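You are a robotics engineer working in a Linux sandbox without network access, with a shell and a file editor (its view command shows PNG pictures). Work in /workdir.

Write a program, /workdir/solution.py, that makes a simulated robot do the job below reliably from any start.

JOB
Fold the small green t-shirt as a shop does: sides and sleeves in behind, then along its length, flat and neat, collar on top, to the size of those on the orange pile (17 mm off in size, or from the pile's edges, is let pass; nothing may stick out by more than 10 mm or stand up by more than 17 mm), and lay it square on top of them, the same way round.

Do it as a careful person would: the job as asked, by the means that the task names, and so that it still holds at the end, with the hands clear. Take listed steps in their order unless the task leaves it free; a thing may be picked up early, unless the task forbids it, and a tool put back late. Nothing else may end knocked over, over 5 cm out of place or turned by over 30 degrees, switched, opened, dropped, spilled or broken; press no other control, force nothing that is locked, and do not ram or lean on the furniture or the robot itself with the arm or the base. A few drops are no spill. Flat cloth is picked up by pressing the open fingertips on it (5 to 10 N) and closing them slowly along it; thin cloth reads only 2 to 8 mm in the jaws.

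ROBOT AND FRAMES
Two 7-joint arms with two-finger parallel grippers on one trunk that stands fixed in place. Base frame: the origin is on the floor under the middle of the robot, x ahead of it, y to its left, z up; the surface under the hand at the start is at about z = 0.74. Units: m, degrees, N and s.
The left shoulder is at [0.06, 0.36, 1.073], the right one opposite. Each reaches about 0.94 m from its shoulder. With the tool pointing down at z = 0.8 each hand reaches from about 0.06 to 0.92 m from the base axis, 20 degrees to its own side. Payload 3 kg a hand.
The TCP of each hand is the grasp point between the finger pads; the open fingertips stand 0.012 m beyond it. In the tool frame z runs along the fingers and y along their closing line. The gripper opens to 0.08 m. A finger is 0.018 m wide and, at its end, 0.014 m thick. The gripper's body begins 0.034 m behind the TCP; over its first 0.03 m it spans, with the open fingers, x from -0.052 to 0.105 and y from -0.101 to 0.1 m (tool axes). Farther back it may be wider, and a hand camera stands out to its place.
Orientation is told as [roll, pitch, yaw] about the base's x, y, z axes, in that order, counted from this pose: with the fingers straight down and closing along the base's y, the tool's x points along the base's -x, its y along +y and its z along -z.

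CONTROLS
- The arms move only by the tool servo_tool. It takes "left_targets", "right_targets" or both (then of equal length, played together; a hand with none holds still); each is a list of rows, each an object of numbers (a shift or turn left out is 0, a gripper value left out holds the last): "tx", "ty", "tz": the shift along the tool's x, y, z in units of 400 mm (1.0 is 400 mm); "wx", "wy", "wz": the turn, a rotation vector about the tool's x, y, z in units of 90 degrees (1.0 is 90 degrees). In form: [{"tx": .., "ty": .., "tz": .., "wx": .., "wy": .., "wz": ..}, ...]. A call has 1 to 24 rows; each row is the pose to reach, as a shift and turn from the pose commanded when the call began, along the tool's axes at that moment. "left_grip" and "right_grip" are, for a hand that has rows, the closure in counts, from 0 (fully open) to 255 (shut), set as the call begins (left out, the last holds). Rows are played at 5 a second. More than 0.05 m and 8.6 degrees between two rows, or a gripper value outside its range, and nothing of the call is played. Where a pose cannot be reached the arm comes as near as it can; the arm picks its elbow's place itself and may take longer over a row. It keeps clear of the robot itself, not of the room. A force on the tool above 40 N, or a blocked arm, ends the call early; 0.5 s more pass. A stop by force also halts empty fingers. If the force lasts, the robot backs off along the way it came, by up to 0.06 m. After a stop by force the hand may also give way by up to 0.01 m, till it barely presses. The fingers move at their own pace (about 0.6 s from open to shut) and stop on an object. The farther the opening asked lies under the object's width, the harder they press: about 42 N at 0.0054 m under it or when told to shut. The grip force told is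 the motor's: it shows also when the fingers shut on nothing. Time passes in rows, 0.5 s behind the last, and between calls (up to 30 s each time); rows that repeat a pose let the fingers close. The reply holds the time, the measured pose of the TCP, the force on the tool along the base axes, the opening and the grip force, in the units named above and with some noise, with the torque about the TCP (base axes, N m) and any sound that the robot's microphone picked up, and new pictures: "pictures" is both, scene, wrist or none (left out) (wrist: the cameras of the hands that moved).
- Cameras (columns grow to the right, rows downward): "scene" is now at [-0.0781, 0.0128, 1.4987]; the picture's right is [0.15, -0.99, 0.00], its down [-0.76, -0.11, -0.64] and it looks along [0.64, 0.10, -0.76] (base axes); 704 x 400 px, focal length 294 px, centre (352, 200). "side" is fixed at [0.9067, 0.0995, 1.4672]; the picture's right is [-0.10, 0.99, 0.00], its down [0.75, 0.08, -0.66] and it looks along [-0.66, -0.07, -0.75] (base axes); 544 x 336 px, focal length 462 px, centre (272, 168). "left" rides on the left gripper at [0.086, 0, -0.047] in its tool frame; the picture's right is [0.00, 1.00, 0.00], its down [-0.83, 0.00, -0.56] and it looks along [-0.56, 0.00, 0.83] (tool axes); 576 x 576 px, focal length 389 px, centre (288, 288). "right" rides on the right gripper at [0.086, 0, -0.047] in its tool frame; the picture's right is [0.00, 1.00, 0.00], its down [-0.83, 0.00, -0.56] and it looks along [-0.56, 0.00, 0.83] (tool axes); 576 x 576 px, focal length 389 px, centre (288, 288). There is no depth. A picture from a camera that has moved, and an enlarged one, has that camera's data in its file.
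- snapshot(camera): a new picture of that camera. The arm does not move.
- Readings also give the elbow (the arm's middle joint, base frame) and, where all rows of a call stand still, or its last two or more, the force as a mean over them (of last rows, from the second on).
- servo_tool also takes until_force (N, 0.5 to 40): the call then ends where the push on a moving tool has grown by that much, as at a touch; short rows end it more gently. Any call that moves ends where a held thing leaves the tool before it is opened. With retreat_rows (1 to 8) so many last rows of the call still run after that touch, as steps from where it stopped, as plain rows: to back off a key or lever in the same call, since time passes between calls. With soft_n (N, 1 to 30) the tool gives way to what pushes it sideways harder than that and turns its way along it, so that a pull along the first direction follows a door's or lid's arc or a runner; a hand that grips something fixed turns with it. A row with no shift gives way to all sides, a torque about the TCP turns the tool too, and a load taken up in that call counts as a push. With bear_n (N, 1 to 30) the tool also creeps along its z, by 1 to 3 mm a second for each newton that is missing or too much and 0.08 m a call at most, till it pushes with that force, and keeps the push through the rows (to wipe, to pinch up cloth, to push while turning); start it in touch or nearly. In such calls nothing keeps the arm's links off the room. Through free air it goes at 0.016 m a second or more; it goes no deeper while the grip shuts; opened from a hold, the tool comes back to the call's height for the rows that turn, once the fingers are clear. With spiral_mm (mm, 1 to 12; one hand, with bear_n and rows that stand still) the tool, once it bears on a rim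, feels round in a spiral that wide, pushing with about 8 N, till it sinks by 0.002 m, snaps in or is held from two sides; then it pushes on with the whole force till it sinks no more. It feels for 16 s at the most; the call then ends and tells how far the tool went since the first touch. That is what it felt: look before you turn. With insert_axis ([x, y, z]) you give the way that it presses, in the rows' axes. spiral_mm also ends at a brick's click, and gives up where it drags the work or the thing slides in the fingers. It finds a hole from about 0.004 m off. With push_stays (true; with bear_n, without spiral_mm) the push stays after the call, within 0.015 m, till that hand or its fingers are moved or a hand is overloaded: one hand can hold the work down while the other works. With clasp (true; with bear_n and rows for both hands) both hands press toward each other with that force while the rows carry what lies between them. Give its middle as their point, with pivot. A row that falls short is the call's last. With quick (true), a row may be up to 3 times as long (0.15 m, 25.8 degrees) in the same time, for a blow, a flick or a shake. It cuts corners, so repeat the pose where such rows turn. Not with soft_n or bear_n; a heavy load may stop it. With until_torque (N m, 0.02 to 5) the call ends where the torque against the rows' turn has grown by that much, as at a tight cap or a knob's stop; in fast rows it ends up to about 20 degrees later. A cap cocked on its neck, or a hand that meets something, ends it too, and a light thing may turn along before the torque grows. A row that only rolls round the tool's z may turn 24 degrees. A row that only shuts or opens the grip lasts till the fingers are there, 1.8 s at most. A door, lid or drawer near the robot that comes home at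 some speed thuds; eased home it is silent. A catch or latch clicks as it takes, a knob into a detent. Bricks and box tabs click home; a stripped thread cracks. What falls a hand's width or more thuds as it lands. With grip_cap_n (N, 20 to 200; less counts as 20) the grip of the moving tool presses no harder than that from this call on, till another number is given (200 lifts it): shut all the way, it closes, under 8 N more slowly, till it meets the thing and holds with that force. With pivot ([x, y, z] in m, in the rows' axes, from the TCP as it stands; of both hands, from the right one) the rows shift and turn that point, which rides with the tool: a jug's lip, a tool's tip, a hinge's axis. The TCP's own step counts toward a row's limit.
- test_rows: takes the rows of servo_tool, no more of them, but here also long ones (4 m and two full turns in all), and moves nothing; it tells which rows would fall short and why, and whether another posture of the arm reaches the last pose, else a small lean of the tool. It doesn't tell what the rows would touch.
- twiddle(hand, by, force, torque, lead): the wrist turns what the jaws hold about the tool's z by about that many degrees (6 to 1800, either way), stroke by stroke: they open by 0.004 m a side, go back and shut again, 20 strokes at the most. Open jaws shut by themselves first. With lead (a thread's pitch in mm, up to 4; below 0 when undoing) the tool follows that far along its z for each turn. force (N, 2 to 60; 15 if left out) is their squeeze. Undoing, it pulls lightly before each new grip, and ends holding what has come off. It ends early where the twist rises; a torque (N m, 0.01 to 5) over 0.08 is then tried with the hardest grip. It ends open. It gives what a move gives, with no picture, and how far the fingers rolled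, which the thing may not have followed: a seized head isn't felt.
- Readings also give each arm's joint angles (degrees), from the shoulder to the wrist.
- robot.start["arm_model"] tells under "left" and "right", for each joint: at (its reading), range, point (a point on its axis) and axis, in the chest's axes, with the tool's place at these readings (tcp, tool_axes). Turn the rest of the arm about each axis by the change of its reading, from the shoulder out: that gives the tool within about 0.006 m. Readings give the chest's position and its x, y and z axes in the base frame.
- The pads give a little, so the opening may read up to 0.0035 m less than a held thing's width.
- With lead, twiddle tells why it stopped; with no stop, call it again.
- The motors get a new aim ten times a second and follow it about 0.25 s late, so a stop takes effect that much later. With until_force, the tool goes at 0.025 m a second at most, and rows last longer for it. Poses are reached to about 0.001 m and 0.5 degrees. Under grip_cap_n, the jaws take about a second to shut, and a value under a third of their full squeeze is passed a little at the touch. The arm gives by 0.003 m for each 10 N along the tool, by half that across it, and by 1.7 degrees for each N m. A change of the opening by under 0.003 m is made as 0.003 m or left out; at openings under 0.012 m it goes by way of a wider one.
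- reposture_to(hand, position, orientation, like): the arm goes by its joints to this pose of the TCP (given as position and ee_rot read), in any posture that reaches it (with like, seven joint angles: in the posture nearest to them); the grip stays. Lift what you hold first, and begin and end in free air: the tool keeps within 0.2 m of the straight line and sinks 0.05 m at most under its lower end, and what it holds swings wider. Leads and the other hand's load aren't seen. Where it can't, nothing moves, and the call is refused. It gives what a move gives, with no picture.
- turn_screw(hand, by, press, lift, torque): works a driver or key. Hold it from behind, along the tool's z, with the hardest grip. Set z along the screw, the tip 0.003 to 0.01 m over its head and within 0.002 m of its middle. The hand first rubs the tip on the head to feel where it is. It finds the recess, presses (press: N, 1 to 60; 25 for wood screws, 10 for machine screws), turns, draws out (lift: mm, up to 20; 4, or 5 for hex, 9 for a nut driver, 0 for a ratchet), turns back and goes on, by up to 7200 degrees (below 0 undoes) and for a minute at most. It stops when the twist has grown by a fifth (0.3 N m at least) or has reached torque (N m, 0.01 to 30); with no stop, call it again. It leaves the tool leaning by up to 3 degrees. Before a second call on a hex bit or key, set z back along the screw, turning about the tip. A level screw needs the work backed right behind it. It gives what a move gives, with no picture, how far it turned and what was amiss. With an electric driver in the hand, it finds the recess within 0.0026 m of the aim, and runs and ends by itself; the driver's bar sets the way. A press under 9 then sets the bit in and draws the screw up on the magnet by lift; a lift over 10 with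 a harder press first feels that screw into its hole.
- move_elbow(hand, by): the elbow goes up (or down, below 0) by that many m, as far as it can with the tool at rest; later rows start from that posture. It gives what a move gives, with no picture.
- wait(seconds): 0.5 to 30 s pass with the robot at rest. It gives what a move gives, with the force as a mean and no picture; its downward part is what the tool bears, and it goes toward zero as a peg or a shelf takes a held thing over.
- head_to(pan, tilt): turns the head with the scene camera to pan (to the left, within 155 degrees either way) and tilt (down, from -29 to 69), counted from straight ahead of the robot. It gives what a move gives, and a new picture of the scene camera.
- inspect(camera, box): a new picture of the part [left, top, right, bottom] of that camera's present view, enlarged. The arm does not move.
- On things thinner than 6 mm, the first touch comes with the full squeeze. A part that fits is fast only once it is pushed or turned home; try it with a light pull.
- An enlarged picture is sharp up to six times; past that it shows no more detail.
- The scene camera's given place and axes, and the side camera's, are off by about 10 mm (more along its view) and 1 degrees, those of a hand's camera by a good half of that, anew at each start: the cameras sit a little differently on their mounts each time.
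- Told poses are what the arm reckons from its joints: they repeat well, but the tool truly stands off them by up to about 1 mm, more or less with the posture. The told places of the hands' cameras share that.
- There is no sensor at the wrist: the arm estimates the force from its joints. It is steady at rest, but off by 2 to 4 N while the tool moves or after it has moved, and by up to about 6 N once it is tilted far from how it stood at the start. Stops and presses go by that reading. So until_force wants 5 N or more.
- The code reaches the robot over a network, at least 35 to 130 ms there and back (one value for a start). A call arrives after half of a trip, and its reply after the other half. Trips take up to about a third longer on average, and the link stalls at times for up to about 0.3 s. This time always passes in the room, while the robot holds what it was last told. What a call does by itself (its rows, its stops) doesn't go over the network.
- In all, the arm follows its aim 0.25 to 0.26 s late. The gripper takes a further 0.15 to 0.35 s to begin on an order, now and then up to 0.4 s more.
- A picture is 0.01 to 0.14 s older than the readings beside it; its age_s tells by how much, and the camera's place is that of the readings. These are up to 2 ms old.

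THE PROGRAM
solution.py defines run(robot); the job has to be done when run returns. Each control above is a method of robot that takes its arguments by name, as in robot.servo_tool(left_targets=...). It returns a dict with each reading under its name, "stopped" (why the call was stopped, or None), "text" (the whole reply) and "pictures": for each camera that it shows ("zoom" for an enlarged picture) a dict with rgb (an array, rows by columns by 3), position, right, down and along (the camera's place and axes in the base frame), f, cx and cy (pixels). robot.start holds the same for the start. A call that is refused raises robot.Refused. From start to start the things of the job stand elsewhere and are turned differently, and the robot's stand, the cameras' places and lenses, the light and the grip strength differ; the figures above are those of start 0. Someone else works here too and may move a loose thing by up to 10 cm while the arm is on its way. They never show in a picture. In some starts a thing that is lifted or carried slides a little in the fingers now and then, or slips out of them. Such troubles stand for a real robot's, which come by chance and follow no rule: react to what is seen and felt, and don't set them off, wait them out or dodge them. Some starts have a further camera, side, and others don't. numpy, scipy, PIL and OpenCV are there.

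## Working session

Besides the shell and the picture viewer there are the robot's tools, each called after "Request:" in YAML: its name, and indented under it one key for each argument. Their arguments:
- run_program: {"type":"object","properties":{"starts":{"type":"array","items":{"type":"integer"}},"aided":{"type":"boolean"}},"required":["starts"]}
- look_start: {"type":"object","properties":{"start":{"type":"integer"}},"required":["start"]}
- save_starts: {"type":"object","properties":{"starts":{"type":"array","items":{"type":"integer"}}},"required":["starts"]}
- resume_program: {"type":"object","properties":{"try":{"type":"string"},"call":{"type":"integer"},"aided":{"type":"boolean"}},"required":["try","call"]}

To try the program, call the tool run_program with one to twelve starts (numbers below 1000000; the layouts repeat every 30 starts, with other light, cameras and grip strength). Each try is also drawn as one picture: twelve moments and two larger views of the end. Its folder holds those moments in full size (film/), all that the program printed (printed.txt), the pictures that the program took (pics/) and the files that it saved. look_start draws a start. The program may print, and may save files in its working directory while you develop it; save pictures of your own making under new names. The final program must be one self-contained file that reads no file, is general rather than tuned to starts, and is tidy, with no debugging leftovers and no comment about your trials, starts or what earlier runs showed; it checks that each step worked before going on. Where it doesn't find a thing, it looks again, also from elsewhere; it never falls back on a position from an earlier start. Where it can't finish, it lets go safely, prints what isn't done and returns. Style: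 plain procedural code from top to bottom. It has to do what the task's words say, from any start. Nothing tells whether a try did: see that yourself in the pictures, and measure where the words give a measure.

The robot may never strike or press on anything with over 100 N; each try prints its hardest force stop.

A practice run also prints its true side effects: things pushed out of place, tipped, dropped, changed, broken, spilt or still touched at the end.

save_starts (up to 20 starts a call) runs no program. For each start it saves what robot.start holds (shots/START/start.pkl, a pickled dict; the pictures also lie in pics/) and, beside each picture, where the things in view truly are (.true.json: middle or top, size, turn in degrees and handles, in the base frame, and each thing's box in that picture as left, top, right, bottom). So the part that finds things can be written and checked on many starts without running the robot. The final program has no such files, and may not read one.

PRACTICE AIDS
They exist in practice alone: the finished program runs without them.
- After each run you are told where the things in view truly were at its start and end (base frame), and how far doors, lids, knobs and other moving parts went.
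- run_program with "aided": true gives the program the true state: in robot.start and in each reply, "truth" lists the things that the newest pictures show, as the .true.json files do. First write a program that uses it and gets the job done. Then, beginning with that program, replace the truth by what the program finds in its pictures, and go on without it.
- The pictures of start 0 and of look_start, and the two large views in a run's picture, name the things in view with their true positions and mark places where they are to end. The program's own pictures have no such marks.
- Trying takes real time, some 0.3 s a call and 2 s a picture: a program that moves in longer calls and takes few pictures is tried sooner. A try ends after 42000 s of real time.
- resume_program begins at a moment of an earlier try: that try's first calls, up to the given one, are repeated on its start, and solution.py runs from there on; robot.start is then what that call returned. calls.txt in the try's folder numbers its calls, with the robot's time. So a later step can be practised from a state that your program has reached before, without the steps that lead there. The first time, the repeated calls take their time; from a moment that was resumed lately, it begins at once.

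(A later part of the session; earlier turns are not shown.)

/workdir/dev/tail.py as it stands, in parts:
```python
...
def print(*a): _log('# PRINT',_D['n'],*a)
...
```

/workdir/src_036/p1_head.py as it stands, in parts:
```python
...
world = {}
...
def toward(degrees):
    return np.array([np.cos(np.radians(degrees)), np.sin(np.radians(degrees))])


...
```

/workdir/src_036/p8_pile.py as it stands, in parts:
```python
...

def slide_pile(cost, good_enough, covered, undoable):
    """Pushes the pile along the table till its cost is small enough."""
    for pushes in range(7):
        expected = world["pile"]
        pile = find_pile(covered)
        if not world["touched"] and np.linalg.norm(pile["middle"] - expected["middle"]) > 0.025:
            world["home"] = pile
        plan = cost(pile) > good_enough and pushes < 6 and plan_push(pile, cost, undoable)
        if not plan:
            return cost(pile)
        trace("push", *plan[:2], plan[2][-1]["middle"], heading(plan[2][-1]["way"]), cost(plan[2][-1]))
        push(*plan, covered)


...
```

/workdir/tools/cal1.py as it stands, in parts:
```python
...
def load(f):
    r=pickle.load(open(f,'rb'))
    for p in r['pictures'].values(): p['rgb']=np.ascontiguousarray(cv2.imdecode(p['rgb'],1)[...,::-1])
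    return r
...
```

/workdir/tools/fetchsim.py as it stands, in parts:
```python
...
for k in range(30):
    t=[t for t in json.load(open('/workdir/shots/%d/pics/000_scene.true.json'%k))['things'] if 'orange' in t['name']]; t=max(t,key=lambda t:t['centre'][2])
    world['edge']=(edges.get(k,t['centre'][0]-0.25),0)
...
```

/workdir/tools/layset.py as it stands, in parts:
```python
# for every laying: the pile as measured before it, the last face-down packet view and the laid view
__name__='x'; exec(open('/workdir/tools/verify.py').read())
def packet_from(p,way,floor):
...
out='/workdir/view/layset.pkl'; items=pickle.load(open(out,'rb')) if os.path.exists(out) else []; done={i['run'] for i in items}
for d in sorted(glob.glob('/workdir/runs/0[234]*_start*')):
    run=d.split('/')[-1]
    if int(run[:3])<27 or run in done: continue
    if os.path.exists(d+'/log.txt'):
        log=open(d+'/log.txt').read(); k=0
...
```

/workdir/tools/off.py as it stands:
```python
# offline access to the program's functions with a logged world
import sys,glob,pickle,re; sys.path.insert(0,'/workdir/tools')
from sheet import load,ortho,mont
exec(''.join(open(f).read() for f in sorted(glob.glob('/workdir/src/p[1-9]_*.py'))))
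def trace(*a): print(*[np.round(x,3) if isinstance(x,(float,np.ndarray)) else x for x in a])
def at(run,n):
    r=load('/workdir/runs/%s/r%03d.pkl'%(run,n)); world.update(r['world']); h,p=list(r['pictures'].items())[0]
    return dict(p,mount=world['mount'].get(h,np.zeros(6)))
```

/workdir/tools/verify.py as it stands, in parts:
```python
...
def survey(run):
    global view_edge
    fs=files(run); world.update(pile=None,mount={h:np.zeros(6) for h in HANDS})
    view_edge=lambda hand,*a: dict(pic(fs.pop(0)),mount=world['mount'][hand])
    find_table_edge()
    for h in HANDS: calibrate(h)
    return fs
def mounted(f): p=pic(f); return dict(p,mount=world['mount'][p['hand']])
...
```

```bash
cd /workdir && cat > tools/pileset.py <<'E'
__name__='x'; exec(open('/workdir/tools/verify.py').read())
items=[]
for d in sorted(glob.glob('/workdir/runs/0[234]*_start*')):
    run=d.split('/')[-1]
    if int(run[:3])<24: continue
    try:
        if os.path.exists(d+'/log.txt'):
            log=open(d+'/log.txt').read(); i=min(k for k in (log.find(' look '),log.find('slide_pile'),len(log)) if k>0)
            if 'survey' not in log[:i]: continue
            p=at(run,int(re.findall(r'^# (\d+) pile',log[:i],re.M)[-1]))
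        else:
            fs=survey(run); k=0
            while 'right' in fs[k+1]: k+=1
            p=mounted(fs[k])
        t=[t for t in json.load(open('/workdir/shots/%d/pics/000_scene.true.json'%(int(run[9:])%30)))['things'] if 'orange' in t['name']]; t=max(t,key=lambda t:t['centre'][2])
        items.append((run,p,world['edge'],dict(middle=np.array(t['centre'][:2]),way=toward(t['yaw']+90))))
    except Exception as e: print(run,repr(e))
pickle.dump(items,open('/workdir/view/pileset.pkl','wb')); print(len(items))
E
python tools/pileset.py
```

```text
116
```

```bash
cd /workdir && ls && wc -l src/* && cat src/p1_head.py src/p2*.py
```

```text
build.sh
dev
final.sh
pics
runs
shots
solution.py
solution_035.py
solution_036.py
src
src_020
src_024
src_025
src_026
src_027
src_030
src_031
src_033
src_035
src_036
start0
tools
view
  107 src/p1_head.py
  186 src/p2_move.py
  186 src/p3_see.py
   66 src/p4_fit.py
  147 src/p5_grip.py
  245 src/p6_spread.py
  134 src/p7_fold.py
  238 src/p8_pile.py
   77 src/p9_main.py
 1386 total
"""Fold the green t-shirt as a shop does and lay it on the orange pile.

The shirt is spread out face down, its sides and sleeves are folded in and its hem is folded up.
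Both hands then take the packet by its fold and lay it, front up, on the pile. A pile that the left
hand cannot reach is slid nearer for that and slid back afterwards.

A pose is [x, y, z, yaw, lean x, lean y]; the lean tells where the fingers point, in degrees from
straight down. Places on the shirt are (u, v): u across it, v from the collar towards the hem.
"""
from contextlib import suppress
from itertools import product

import cv2
import numpy as np
from scipy.ndimage import gaussian_filter1d, grey_closing, map_coordinates, median_filter
from scipy.optimize import least_squares
from scipy.spatial import cKDTree
from scipy.spatial.transform import Rotation

HANDS = ("left", "right")
SIDE = {"left": 1, "right": -1}
OTHER = {"left": "right", "right": "left"}
SHOULDER = {hand: np.array([0.06, 0.36 * SIDE[hand], 1.073]) for hand in HANDS}
PARK = {hand: np.array([0.40, 0.52 * SIDE[hand], 1.05, -60 * SIDE[hand], 0, 0]) for hand in HANDS}
PARK_JOINTS = [-25, -29, 0, 151, 0, 58, -85]
FINGERS_DOWN = np.diag([-1.0, 1.0, -1.0])
WRIST_NEAR, WRIST_FAR = 0.275, 0.685        # how far from its shoulder a wrist can be
CAMERA = np.array([0.086, 0.0, -0.047])     # a hand camera's place in the tool frame
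CAMERA_LEAN = 34.0
BODY_CORNERS = np.array([[x, s * y, -0.034] for s in (1, -1)
                         for x, y in ((-0.052, 0.02), (-0.032, 0.1), (0.032, 0.1), (0.105, 0.02))])
HAND_BALLS = np.array([[0, y, -0.066, 0.035] for y in (-0.07, -0.035, 0, 0.035, 0.07)]
                      + [[0.086, 0, -0.05, 0.025], [-0.035, 0, -0.05, 0.02],
                         [0, 0, -0.13, 0.048], [0, 0, -0.2, 0.05], [0, 0, -0.27, 0.05]])

TABLE = 0.74
TOUCH = TABLE + 0.012                       # the TCP's height with the fingertips on the table
PILE_HEIGHT = 0.042
PILE_RIM = 0.0045                           # the pile's rounded rim, which does not show from above
MAP_ORIGIN, MAP_SHAPE, CELL = np.array([0.1, -0.75]), (1100, 1500), 0.001

# One half of the flat shirt's outline, from the middle of the collar to the middle of the hem.
HALF_OUTLINE = np.array([[0, 0.013], [0.027, 0.009], [0.049, 0], [0.060, 0.012], [0.132, 0.043],
                         [0.245, 0.106], [0.196, 0.189], [0.158, 0.179], [0.153, 0.427], [0, 0.427]])
HALF_WIDTH, LENGTH = HALF_OUTLINE[-2]
SLEEVE_ROOM = 0.273                         # from the spread shirt's middle line to the pile

WIDTH_GAIN = 0.018                          # the packet grows this much wider when it is turned over
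LENGTH_GAIN = 0.014                         # and this much longer
TAPER = 0.034                               # the hem end is folded this much narrower, to hide it under the front
SLEEVE_ALLOWANCE = (0.037, 0.051)           # cloth taken up by a fold and its pinch: at the first and second sleeve,
HEM_ALLOWANCE = 0.042                       # at a corner of the hem
LENGTH_ALLOWANCE = 0.011                    # and in the fold across the length
STRIP_SWAY = 0.002                          # the shoulders shift this far to the right as the hem is lifted
RELEASE_INSET = 0.037                       # how far inside the laid shirt's fold the fingers open
HIDDEN_STRIP = 0.002                        # seen from above, the front's edge hides this much of a lower layer

FAULTS = ("is off the pile's size or edges", "sticks out", "stands up")
LIMITS = np.array([0.017, 0.010, 0.017])    # what the job lets pass
AIMS = np.array([0.014, 0.008, 0.015])      # what the first attempt is held to
ATTEMPTS = 6

world = {}


class Setback(Exception):
    """A step did not work; the hands let go and the job is taken up from what is seen."""


class FellShort(Setback):
    """A hand did not get to where it was sent."""


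class Missed(Setback):
    """A pinch did not work, and the cloth still lies as it did."""


# ---------------------------------------------------------------- plane geometry

def unit(vector):
    return np.asarray(vector, float) / max(np.linalg.norm(vector), 1e-9)


def heading(vector):
    return np.degrees(np.arctan2(vector[1], vector[0]))


def toward(degrees):
    return np.array([np.cos(np.radians(degrees)), np.sin(np.radians(degrees))])


def left_of(vector):
    return np.array([-vector[1], vector[0]])


def wrap(degrees, middle=0.0):
    return (degrees - middle + 180) % 360 - 180 + middle


def as_complex(points):
    return points[..., 0] + 1j * points[..., 1]


def as_points(numbers):
    return np.stack([np.real(numbers), np.imag(numbers)], axis=-1)


# ---------------------------------------------------------------- moving the hands

def make_pose(place, z, yaw, lean=(0, 0)):
    return np.array([place[0], place[1], z, yaw, lean[0], lean[1]], float)


def lean_rotation(lean):
    return Rotation.from_rotvec([lean[1], -lean[0], 0], degrees=True).as_matrix()


def tool_axes(pose):
    cos, sin = toward(pose[3])
    return lean_rotation(pose[4:]) @ np.array([[cos, -sin, 0], [sin, cos, 0], [0, 0, 1]]) @ FINGERS_DOWN


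def pose_of(hand):
    reading = world["reading"]
    turn = Rotation.from_euler("xyz", reading[hand + "_ee_rot"], degrees=True).as_matrix()
    fingers = -turn[:, 2]
    lean = unit(fingers[:2]) * np.degrees(np.arccos(np.clip(-fingers[2], -1, 1)))
    yaw = heading((lean_rotation(lean).T @ turn)[:, 0])
    return np.array([*reading[hand + "_position"], wrap(yaw, world["yaw"][hand]), *lean])


def shifted(pose, shift=(0, 0), up=0.0):
    return pose + [shift[0], shift[1], up, 0, 0, 0]


def wrist_of(hand, pose):
    fingers = tool_axes(pose)[:, 2]
    flange = pose[:3] - 0.207 * fingers
    home = SHOULDER[hand] - flange
    return flange + 0.088 * unit(home - (home @ fingers) * fingers)


def reaches(hand, pose, stretch=0.0):
    """Whether the wrist can be where the pose needs it; the more the hand leans, the straighter the arm may be."""
    limit = WRIST_FAR + 0.0003 * np.linalg.norm(pose[4:]) + stretch
    return WRIST_NEAR < np.linalg.norm(wrist_of(hand, pose) - SHOULDER[hand]) < limit


def leaned(hand, pose):
    """The pose with the least added lean that brings it into reach."""
    outward = pose[:2] - SHOULDER[hand][:2]
    way = unit(outward) if np.linalg.norm(outward) > 0.5 else np.array([-1.0, 0.0])
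    for degrees in range(0, 76, 2):
        tried = pose + [0, 0, 0, 0, *(way * degrees)]
        if reaches(hand, tried):
            break
    return tried


def headroom(pose):
    """How far the gripper's body and camera stay above the table and the pile."""
    corners = pose[:3] + BODY_CORNERS @ tool_axes(pose).T
    floor = TABLE
    if world["pile"]:
        floor = floor + PILE_HEIGHT * (outside_pile(corners[:, :2]) < 0)
    return (corners[:, 2] - floor).min()


def arm_balls(hand, pose):
    """Balls (x, y, z, radius) that stand for the hand and the forearm."""
    wrist = wrist_of(hand, pose)
    line = wrist - SHOULDER[hand]
    span = np.linalg.norm(line)
    along = (0.327 ** 2 - 0.393 ** 2 + span ** 2) / (2 * span)
    upward = unit([0, 0, 1] - line * line[2] / span ** 2)
    elbow = SHOULDER[hand] + line * along / span + upward * np.sqrt(max(0.327 ** 2 - along ** 2, 0))
    forearm = np.c_[np.linspace(wrist, elbow, 6), np.full(6, 0.05)]
    return np.vstack([np.c_[pose[:3] + HAND_BALLS[:, :3] @ tool_axes(pose).T, HAND_BALLS[:, 3]], forearm])


def gap_between(poses, balls=None):
    left, right = (arm_balls(hand, poses[hand] if hand in poses else pose_of(hand))[:balls] for hand in HANDS)
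    apart = np.linalg.norm(left[:, None, :3] - right[None, :, :3], axis=2)
    return (apart - left[:, None, 3] - right[None, :, 3]).min()


def steps_along(paths, step, turn):
    """Cuts the hands' paths into steps that are played together."""
    paths = {hand: np.vstack([pose_of(hand), path]) for hand, path in paths.items()}
    steps = []
    for leg in range(len(next(iter(paths.values()))) - 1):
        changes = [path[leg + 1] - path[leg] for path in paths.values()]
        count = int(max(max(np.linalg.norm(c[:3]) / step, np.linalg.norm(c[3:]) / turn) for c in changes)) + 1
        for part in np.arange(1, count + 1) / count:
            steps.append({hand: path[leg] + part * (path[leg + 1] - path[leg]) for hand, path in paths.items()})
    return steps


def rows_for(start, poses):
    axes = tool_axes(start)
    return [dict(zip(("tx", "ty", "tz", "wx", "wy", "wz"), np.r_[
        axes.T @ (pose[:3] - start[:3]) / 0.4, Rotation.from_matrix(axes.T @ tool_axes(pose)).as_rotvec(degrees=True) / 90].tolist()))
        for pose in poses]


def move(paths, step=0.04, turn=8.0, hold=0, opening=None, **options):
    """Plays a pose or a list of poses for each hand named, and checks that the hands got there."""
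    steps = steps_along(paths, step, turn)
    steps += steps[-1:] * hold
    feeling = "until_force" in options or "bear_n" in options
    least_gap = min(0.0, gap_between({}, len(HAND_BALLS)) - 0.005)
    least_room = min(0.002, *(headroom(pose_of(hand)) - 0.002 for hand in paths))
    for poses in steps:
        if gap_between(poses, len(HAND_BALLS)) < least_gap:
            raise Setback("the hands would meet")
        if not feeling and min(headroom(pose) for pose in poses.values()) < least_room:
            raise Setback("a hand would strike the table or the pile")
    if opening is not None:
        options.update({hand + "_grip": int(round(255 * (1 - opening / 0.08))) for hand in paths})
    start = {hand: pose_of(hand) for hand in paths}
    for first in range(0, len(steps), 24):
        batch = steps[first:first + 24]
        for hand in paths:
            options[hand + "_targets"] = rows_for(start[hand], [poses[hand] for poses in batch])
        try:
            reply = world["reading"] = world["robot"].servo_tool(**options)
        except world["robot"].Refused as refusal:
            raise Setback(f"a move was refused: {refusal}")
        for hand in paths:
            world["yaw"][hand] = min(batch, key=lambda poses: np.linalg.norm(
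                np.r_[poses[hand][:3] - pose_of(hand)[:3], 0.1 * (tool_axes(poses[hand]) - tool_axes(pose_of(hand))).ravel()]))[hand][3]
        if reply["stopped"] and "until_force" in options:
            break
        if reply["stopped"]:
            raise Setback(f"a move was stopped: {reply['stopped']}")
        start = batch[-1]
        if not feeling and any(np.linalg.norm(pose_of(h)[:3] - start[h][:3]) > 0.02 for h in paths):
            raise FellShort("a hand fell short of its place")
    return reply


def stay(hands, **options):
    return move({hand: pose_of(hand) for hand in hands}, **options)


def free_paths(goals):
    """Paths through free air that keep the arms apart."""
    least_gap = min(0.03, gap_between({}) - 0.005, gap_between(goals) - 0.005)
    for spread in (0.0, 0.08, 0.16, 0.24):
        paths = {}
        for hand, goal in goals.items():
            ends = [shifted(pose, (0, spread * SIDE[hand]), max(0.0, 0.88 - pose[2])) for pose in (pose_of(hand), goal)]
            paths[hand] = [leaned(hand, pose) for pose in np.linspace(*ends, 3)] + [goal]
        if all(gap_between(poses) > least_gap for poses in steps_along(paths, 0.05, 10)):
            break
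    return paths


def travel(goals, opening=0.08):
    """Takes empty hands to their goals, if need be by way of their parking places; a hand with no goal is parked."""
    if max(elbow_swing(hand) for hand in goals) > 45:
        park()
    goals = {hand: goals.get(hand, PARK[hand]) for hand in HANDS}
    try:
        move(free_paths(goals), step=0.08, turn=18, opening=opening, quick=True)
    except Setback:
        park()
        move(free_paths(goals), opening=opening)


def park(hands=HANDS):
    """Parks the hands, nearer one first, and sets the elbows upright."""
    for hand in sorted(hands, key=lambda hand: pose_of(hand)[0]):
        with suppress(FellShort):
            move({hand: free_paths({hand: PARK[hand]})[hand]}, step=0.08, turn=18, opening=0.08, quick=True)
        try:
            world["reading"] = world["robot"].reposture_to(
                hand=hand, position=PARK[hand][:3].tolist(), orientation=[0, 0, PARK[hand][3]], like=PARK_JOINTS)
            world["yaw"][hand] = PARK[hand][3]
        except world["robot"].Refused as refusal:
            print(f"The {hand} elbow stays as it is: {refusal}")


def elbow_swing(hand):
    first, _, third = world["reading"][hand + "_joint angles"][:3]
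    return max(abs(third), abs(first - third) / 2)


def all_in_reach(paths):
    rows = {hand + "_targets": rows_for(pose_of(hand), path) for hand, path in paths.items()}
    return "every row is in reach" in world["robot"].test_rows(**rows)["text"]
```

```bash
cd /workdir && cat src/p3*.py src/p4*.py
```

```text
# ---------------------------------------------------------------- seeing

def camera_frame(picture, mount):
    """The camera's place and axes, corrected for how it sits on its mount."""
    axes = np.array([picture["right"], picture["down"], picture["along"]]).T
    return picture["position"] + axes @ mount[:3], axes @ Rotation.from_rotvec(mount[3:]).as_matrix()


def to_pixels(picture, places, z):
    origin, axes = camera_frame(picture, picture["mount"])
    seen = (places - origin[:2]) @ axes[:2] + (z - origin[2]) * axes[2]
    return seen[..., :2] / np.maximum(seen[..., 2:], 1e-3) * picture["f"] + [picture["cx"] - 0.5, picture["cy"] - 0.5]


def to_places(picture, pixels, z, mount):
    origin, axes = camera_frame(picture, mount)
    rays = np.c_[(pixels - [picture["cx"] - 0.5, picture["cy"] - 0.5]) / picture["f"], np.ones(len(pixels))] @ axes.T
    return origin[:2] + rays[:, :2] * (z - origin[2]) / rays[:, 2:]


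def in_clear_view(pixels):
    """Which pixels lie in a hand camera's picture and not behind its open fingers."""
    across, down = np.abs(pixels[..., 0] - 288), pixels[..., 1]
    return (across < 284) & (down > 3) & (down < 572) & ((down < 375) | (across < 135))


def photograph(hand):
    return dict(world["robot"].snapshot(camera=hand)["pictures"][hand], mount=world["mount"][hand])


def viewpoint(hand, place, height):
    """The pose that holds a hand's camera over a place, looking straight down."""
    pose = make_pose(place, TABLE + height, -180 * SIDE[hand], (CAMERA_LEAN, 0))
    pose[:3] -= tool_axes(pose) @ CAMERA + [0.07 * height, 0, 0]
    while not reaches(hand, pose) and np.linalg.norm(pose[:2] - SHOULDER[hand][:2]) > 0.5:
        pose[:2] -= 0.01 * unit(pose[:2] - SHOULDER[hand][:2])
    return leaned(hand, pose)


def look_down(hand, place, height=0.52):
    travel({hand: viewpoint(hand, place, height)})
    if elbow_swing(OTHER[hand]) > 20:
        park([OTHER[hand]])
    return photograph(hand)


def blur(image, width):
    return cv2.GaussianBlur(image, (0, 0), width)


def colour_map(picture, z):
    """Masks of the table as seen from above, for things at height z: seen, green, yellow and orange."""
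    places = MAP_ORIGIN + np.moveaxis(np.indices(MAP_SHAPE), 0, -1) * CELL
    pixels = to_pixels(picture, places, z).astype(np.float32)
    image = cv2.remap(blur(picture["rgb"], 0.7), pixels, None, cv2.INTER_LINEAR).astype(np.float32)
    depth = places[..., 0] - table_edge(places[..., 1])
    seen = in_clear_view(pixels) & (depth > -0.03) & (depth < 0.68)
    table = image[seen & (depth > 0.02) & (np.abs(places[..., 1]) < 0.5)][::17]
    brightness = table.min(axis=1)
    white = np.median(table[brightness >= np.percentile(brightness, 70)], axis=0)
    red, green, blue = np.moveaxis(image / white + 0.03, -1, 0)
    return {"seen": seen,
            "green": seen & (green > 1.07 * red) & (green > 1.2 * blue),
            "yellow": seen & (green > 2.0 * blue) & (green > 0.74 * red) & (red > 0.93 * green) & (red > 0.45),
            "orange": seen & (red > 1.35 * green) & (red > 2.0 * blue) & (red > 0.55) & (depth > 0.01) & (places[..., 1] < 0.3)}


def even_points(outline, spacing=0.003):
    """A closed outline as evenly spaced points that run anticlockwise, with their outward normals."""
    if cv2.contourArea(outline.astype(np.float32), oriented=True) < 0:
        outline = outline[::-1]
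    ring = as_complex(np.vstack([outline, outline[:1]]))
    run = np.r_[0, np.cumsum(np.abs(np.diff(ring)))]
    points = np.interp(np.arange(0, run[-1], spacing), run, ring)
    chords = np.roll(points, -2) - np.roll(points, 2)
    return as_points(points), as_points(-1j * chords / np.maximum(np.abs(chords), 1e-9))


def biggest_patch(mask, seen):
    """The outline, area and middle of a mask's biggest patch, or None."""
    mask = cv2.morphologyEx(mask.astype(np.uint8), cv2.MORPH_OPEN, np.ones((3, 3), np.uint8))
    mask = cv2.morphologyEx(mask, cv2.MORPH_CLOSE, np.ones((5, 5), np.uint8))
    contour = max(cv2.findContours(mask, cv2.RETR_EXTERNAL, cv2.CHAIN_APPROX_NONE)[0], key=cv2.contourArea, default=None)
    if contour is None or cv2.contourArea(contour) * CELL ** 2 < 0.004:
        return None
    filled = cv2.drawContours(np.zeros_like(mask), [contour], 0, 1, -1)
    outline = MAP_ORIGIN + gaussian_filter1d(contour[:, 0, ::-1].astype(float), 2, axis=0, mode="wrap") * CELL
    points, normals = even_points(outline)
    return {"points": points, "normals": normals, "mask": filled > 0, "area": filled.sum() * CELL ** 2,
            "middle": MAP_ORIGIN + np.argwhere(filled).mean(axis=0) * CELL,
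            "whole": not (cv2.dilate(filled, np.ones((7, 7), np.uint8)) > seen).any()}


def shirt_in(picture, z):
    colours = colour_map(picture, z)
    shirt = biggest_patch(colours["green"] | colours["yellow"], colours["seen"])
    if shirt:
        shirt["picture"], shirt["z"] = picture, z
        around = cv2.dilate(shirt["mask"].astype(np.uint8), np.ones((81, 81), np.uint8)) > 0
        shirt["orange_beside"] = (colours["orange"] & around).sum() * CELL ** 2
        shirt["front_up"] = (colours["yellow"] & shirt["mask"]).sum() * CELL ** 2 > 0.0002
    return shirt


def table_edge(y):
    return world["edge"][0] + world["edge"][1] * y


def edge_profiles(picture, offsets):
    """The steepness of the brightness on lines across the table's near edge, and the pixels on those lines."""
    ys = np.arange(-0.42, 0.42, 0.01)[:, None]
    pixels = to_pixels(picture, np.stack(np.broadcast_arrays(table_edge(ys) + offsets, ys), axis=-1), TABLE)
    grey = map_coordinates(picture["rgb"].min(axis=2).astype(float), [pixels[..., 1], pixels[..., 0]], order=1, mode="nearest")
    return gaussian_filter1d(grey, 4, axis=1, order=1) * in_clear_view(pixels), pixels


def edge_ends(picture):
    """Two pixels far apart on the table's near edge, or None if it does not show well."""
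    steepness, pixels = edge_profiles(picture, np.arange(-0.04, 0.04, 0.0005))
    clear = steepness.max(axis=1) > max(1.5, 0.45 * steepness.max())
    found = pixels[np.arange(len(pixels)), steepness.argmax(axis=1)][clear]
    if len(found) < 12:
        return None
    line = cv2.fitLine(found.astype(np.float32), cv2.DIST_L1, 0, 0.01, 0.01).ravel()
    found = found[np.abs((found - line[2:]) @ left_of(line[:2])) < 1.2]
    if len(found) < 12:
        return None
    line = cv2.fitLine(found.astype(np.float32), cv2.DIST_L2, 0, 0.01, 0.01).ravel()
    return line[2:] + np.outer((found[[0, -1]] - line[2:]) @ line[:2], line[:2])


def view_edge(hand, x, z, yaw, lean):
    y = 0.36 - np.sqrt(max(0.46 ** 2 - (x - 0.06) ** 2, 0.15 ** 2))
    yaw *= SIDE[hand]
    travel({hand: leaned(hand, make_pose((x, y * SIDE[hand]), z, yaw, -lean * toward(yaw)))})
    return photograph(hand)


def find_table_edge():
    offsets = np.arange(0.17, 0.7, 0.001)
    for hand, x in ((hand, x) for hand in HANDS for x in (0.55, 0.45, 0.65)):
        world["edge"] = (0.0, 0.0)
        picture = view_edge(hand, x, 1.15, 0, 30)
        world["edge"] = (offsets[np.clip(edge_profiles(picture, offsets)[0], -4, 4).sum(axis=0).argmax()], 0.0)
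        if edge_ends(picture) is not None:
            return
    raise Setback("the table's edge is not to be seen")


def calibrate(hand):
    """Works out from several views of the table's near edge where that runs and how a hand's camera sits on its mount."""
    pictures = [view_edge(hand, world["edge"][0] + ahead, z, yaw, lean) for ahead, z, yaw, lean in (
        (0.2, 1.15, 0, 30), (0.08, 0.95, 0, 34), (0.10, 1.1, -50, 20), (0.22, 1.1, -90, 20), (0.05, 1.1, -130, 20),
        (0.08, 0.93, -180, 10), (0.28, 1.1, -180, 15))]
    views = [(picture, ends) for picture in pictures if (ends := edge_ends(picture)) is not None]
    if not views:
        raise Setback("the table's edge is not to be seen")

    def misfits(guess):
        places = np.vstack([to_places(picture, ends, TABLE, guess[:6]) for picture, ends in views])
        return np.r_[(places[:, 0] - guess[6] - guess[7] * places[:, 1]) / 0.0006, guess[:3] / 0.006, guess[3:6] / 0.012]

    best = least_squares(misfits, np.r_[np.zeros(6), world["edge"]], loss="soft_l1", f_scale=2.0, x_scale=0.01).x
    world["mount"][hand], world["edge"] = best[:6], best[6:]
    trace("survey", hand, len(views), best, np.abs(misfits(best)[:-6]).max())


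def search(what, recognise, guess, height):
    """Looks for a thing from above, where it is expected and then elsewhere, until it is seen whole and from close to plumb."""
    for place in [guess] + [(x, y) for x in (0.55, 0.8) for y in (-0.3, 0.3)]:
        for _ in range(3):
            found = recognise(look_down("left" if place[1] > 0 else "right", place, height))
            if not found:
                break
            if found["whole"] and np.linalg.norm(found["middle"] - place) < 0.1:
                return found
            place = found["middle"]
        if found:
            return found
    raise Setback(f"the {what} is not to be seen")


def find_shirt(guess, z=TABLE + 0.005, height=0.52):
    return search("green shirt", lambda picture: shirt_in(picture, z), guess, height)


# ---------------------------------------------------------------- reading the shirt's outline

def shirt_model():
    return even_points(np.vstack([HALF_OUTLINE, HALF_OUTLINE[-2:0:-1] * [-1, 1]]))


def matches(shirt, model, normals, turn, shift, within):
    """For model points placed by a turn and a shift: the nearest outline points and which of them fit."""
    distance, nearest = cKDTree(shirt["points"]).query(as_points(turn * model + shift))
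    aligned = np.real(as_complex(shirt["normals"])[nearest] * np.conj(turn * normals)) > 0.8
    return nearest, aligned * np.exp(-0.5 * (distance / within) ** 4)


def fit_outline(shirt, weight):
    """Lays the flat shirt's outline on the seen one so that the weighted parts fit best.

    Gives the collar's place, the u and v axes, how well each model point fits and the weighted mean of that.
    """
    model, normals = (as_complex(part) for part in shirt_model())
    seen = as_complex(shirt["points"])
    used = np.flatnonzero(weight)
    at_model, at_seen = (grid.ravel() for grid in np.meshgrid(used[::4], np.arange(0, len(seen), 2)))
    around = np.array([[-20], [-10], [0], [10], [20]])
    ours, theirs = model[(at_model + around) % len(model)], seen[(at_seen + around) % len(seen)]
    turn = ((theirs - theirs.mean(0)) * np.conj(ours - ours.mean(0))).sum(0)
    turn /= np.maximum(np.abs(turn), 1e-12)
    shift = theirs.mean(0) - turn * ours.mean(0)
    alike = np.argsort(np.abs(turn * ours + shift - theirs).max(0))[:4000]
    turn, shift, few = turn[alike, None], shift[alike, None], used[::4]
    scores = matches(shirt, model[few], normals[few], turn, shift, 0.012)[1] @ weight[few]
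    fits = []
    for best in np.argsort(-scores)[:25]:
        t, s = turn[best, 0], shift[best, 0]
        for within in (0.015, 0.012, 0.01, 0.01, 0.008, 0.008):
            nearest, fit = matches(shirt, model, normals, t, s, within)
            share = fit * weight / max(fit @ weight, 1e-9)
            t = np.exp(1j * np.angle(share @ ((seen[nearest] - share @ seen[nearest]) * np.conj(model - share @ model))))
            s = share @ seen[nearest] - t * (share @ model)
        fit = matches(shirt, model, normals, t, s, 0.009)[1]
        fits.append({"collar": as_points(s), "u": as_points(t), "v": as_points(1j * t), "fit": fit,
                     "score": fit @ weight / weight.sum()})
    return max(fits, key=lambda found: found["score"])


def read_outline(shirt):
    """Fits the whole shirt, its hem end and its collar end to the seen outline."""
    u, v = np.abs(shirt_model()[0]).T
    body = 1.0 * ((u < 0.135) | (v > 0.2))
    hem = (v > LENGTH - 0.08) * np.where(u > 0.11, 1.0, 0.5)
    top = (v < 0.2) * np.where(u < 0.075, 2.5, np.where(u < 0.135, 1.0, 0.3))
    return fit_outline(shirt, body), fit_outline(shirt, hem), fit_outline(shirt, top)


def on_shirt(frame, u, v):
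    return frame["collar"] + u * frame["u"] + v * frame["v"]


def edge_from(patch, place, way, lane=0.008, reach=0.05):
    """How far it is from a place to the outline, going one way along a narrow lane."""
    ahead, aside = (patch["points"] - place) @ way, (patch["points"] - place) @ left_of(way)
    met = (np.abs(aside) < lane) & (np.abs(ahead) < reach) & (patch["normals"] @ way > 0)
    if not met.any():
        raise Setback("an edge of the shirt is not where it was expected")
    return np.median(ahead[met])
```

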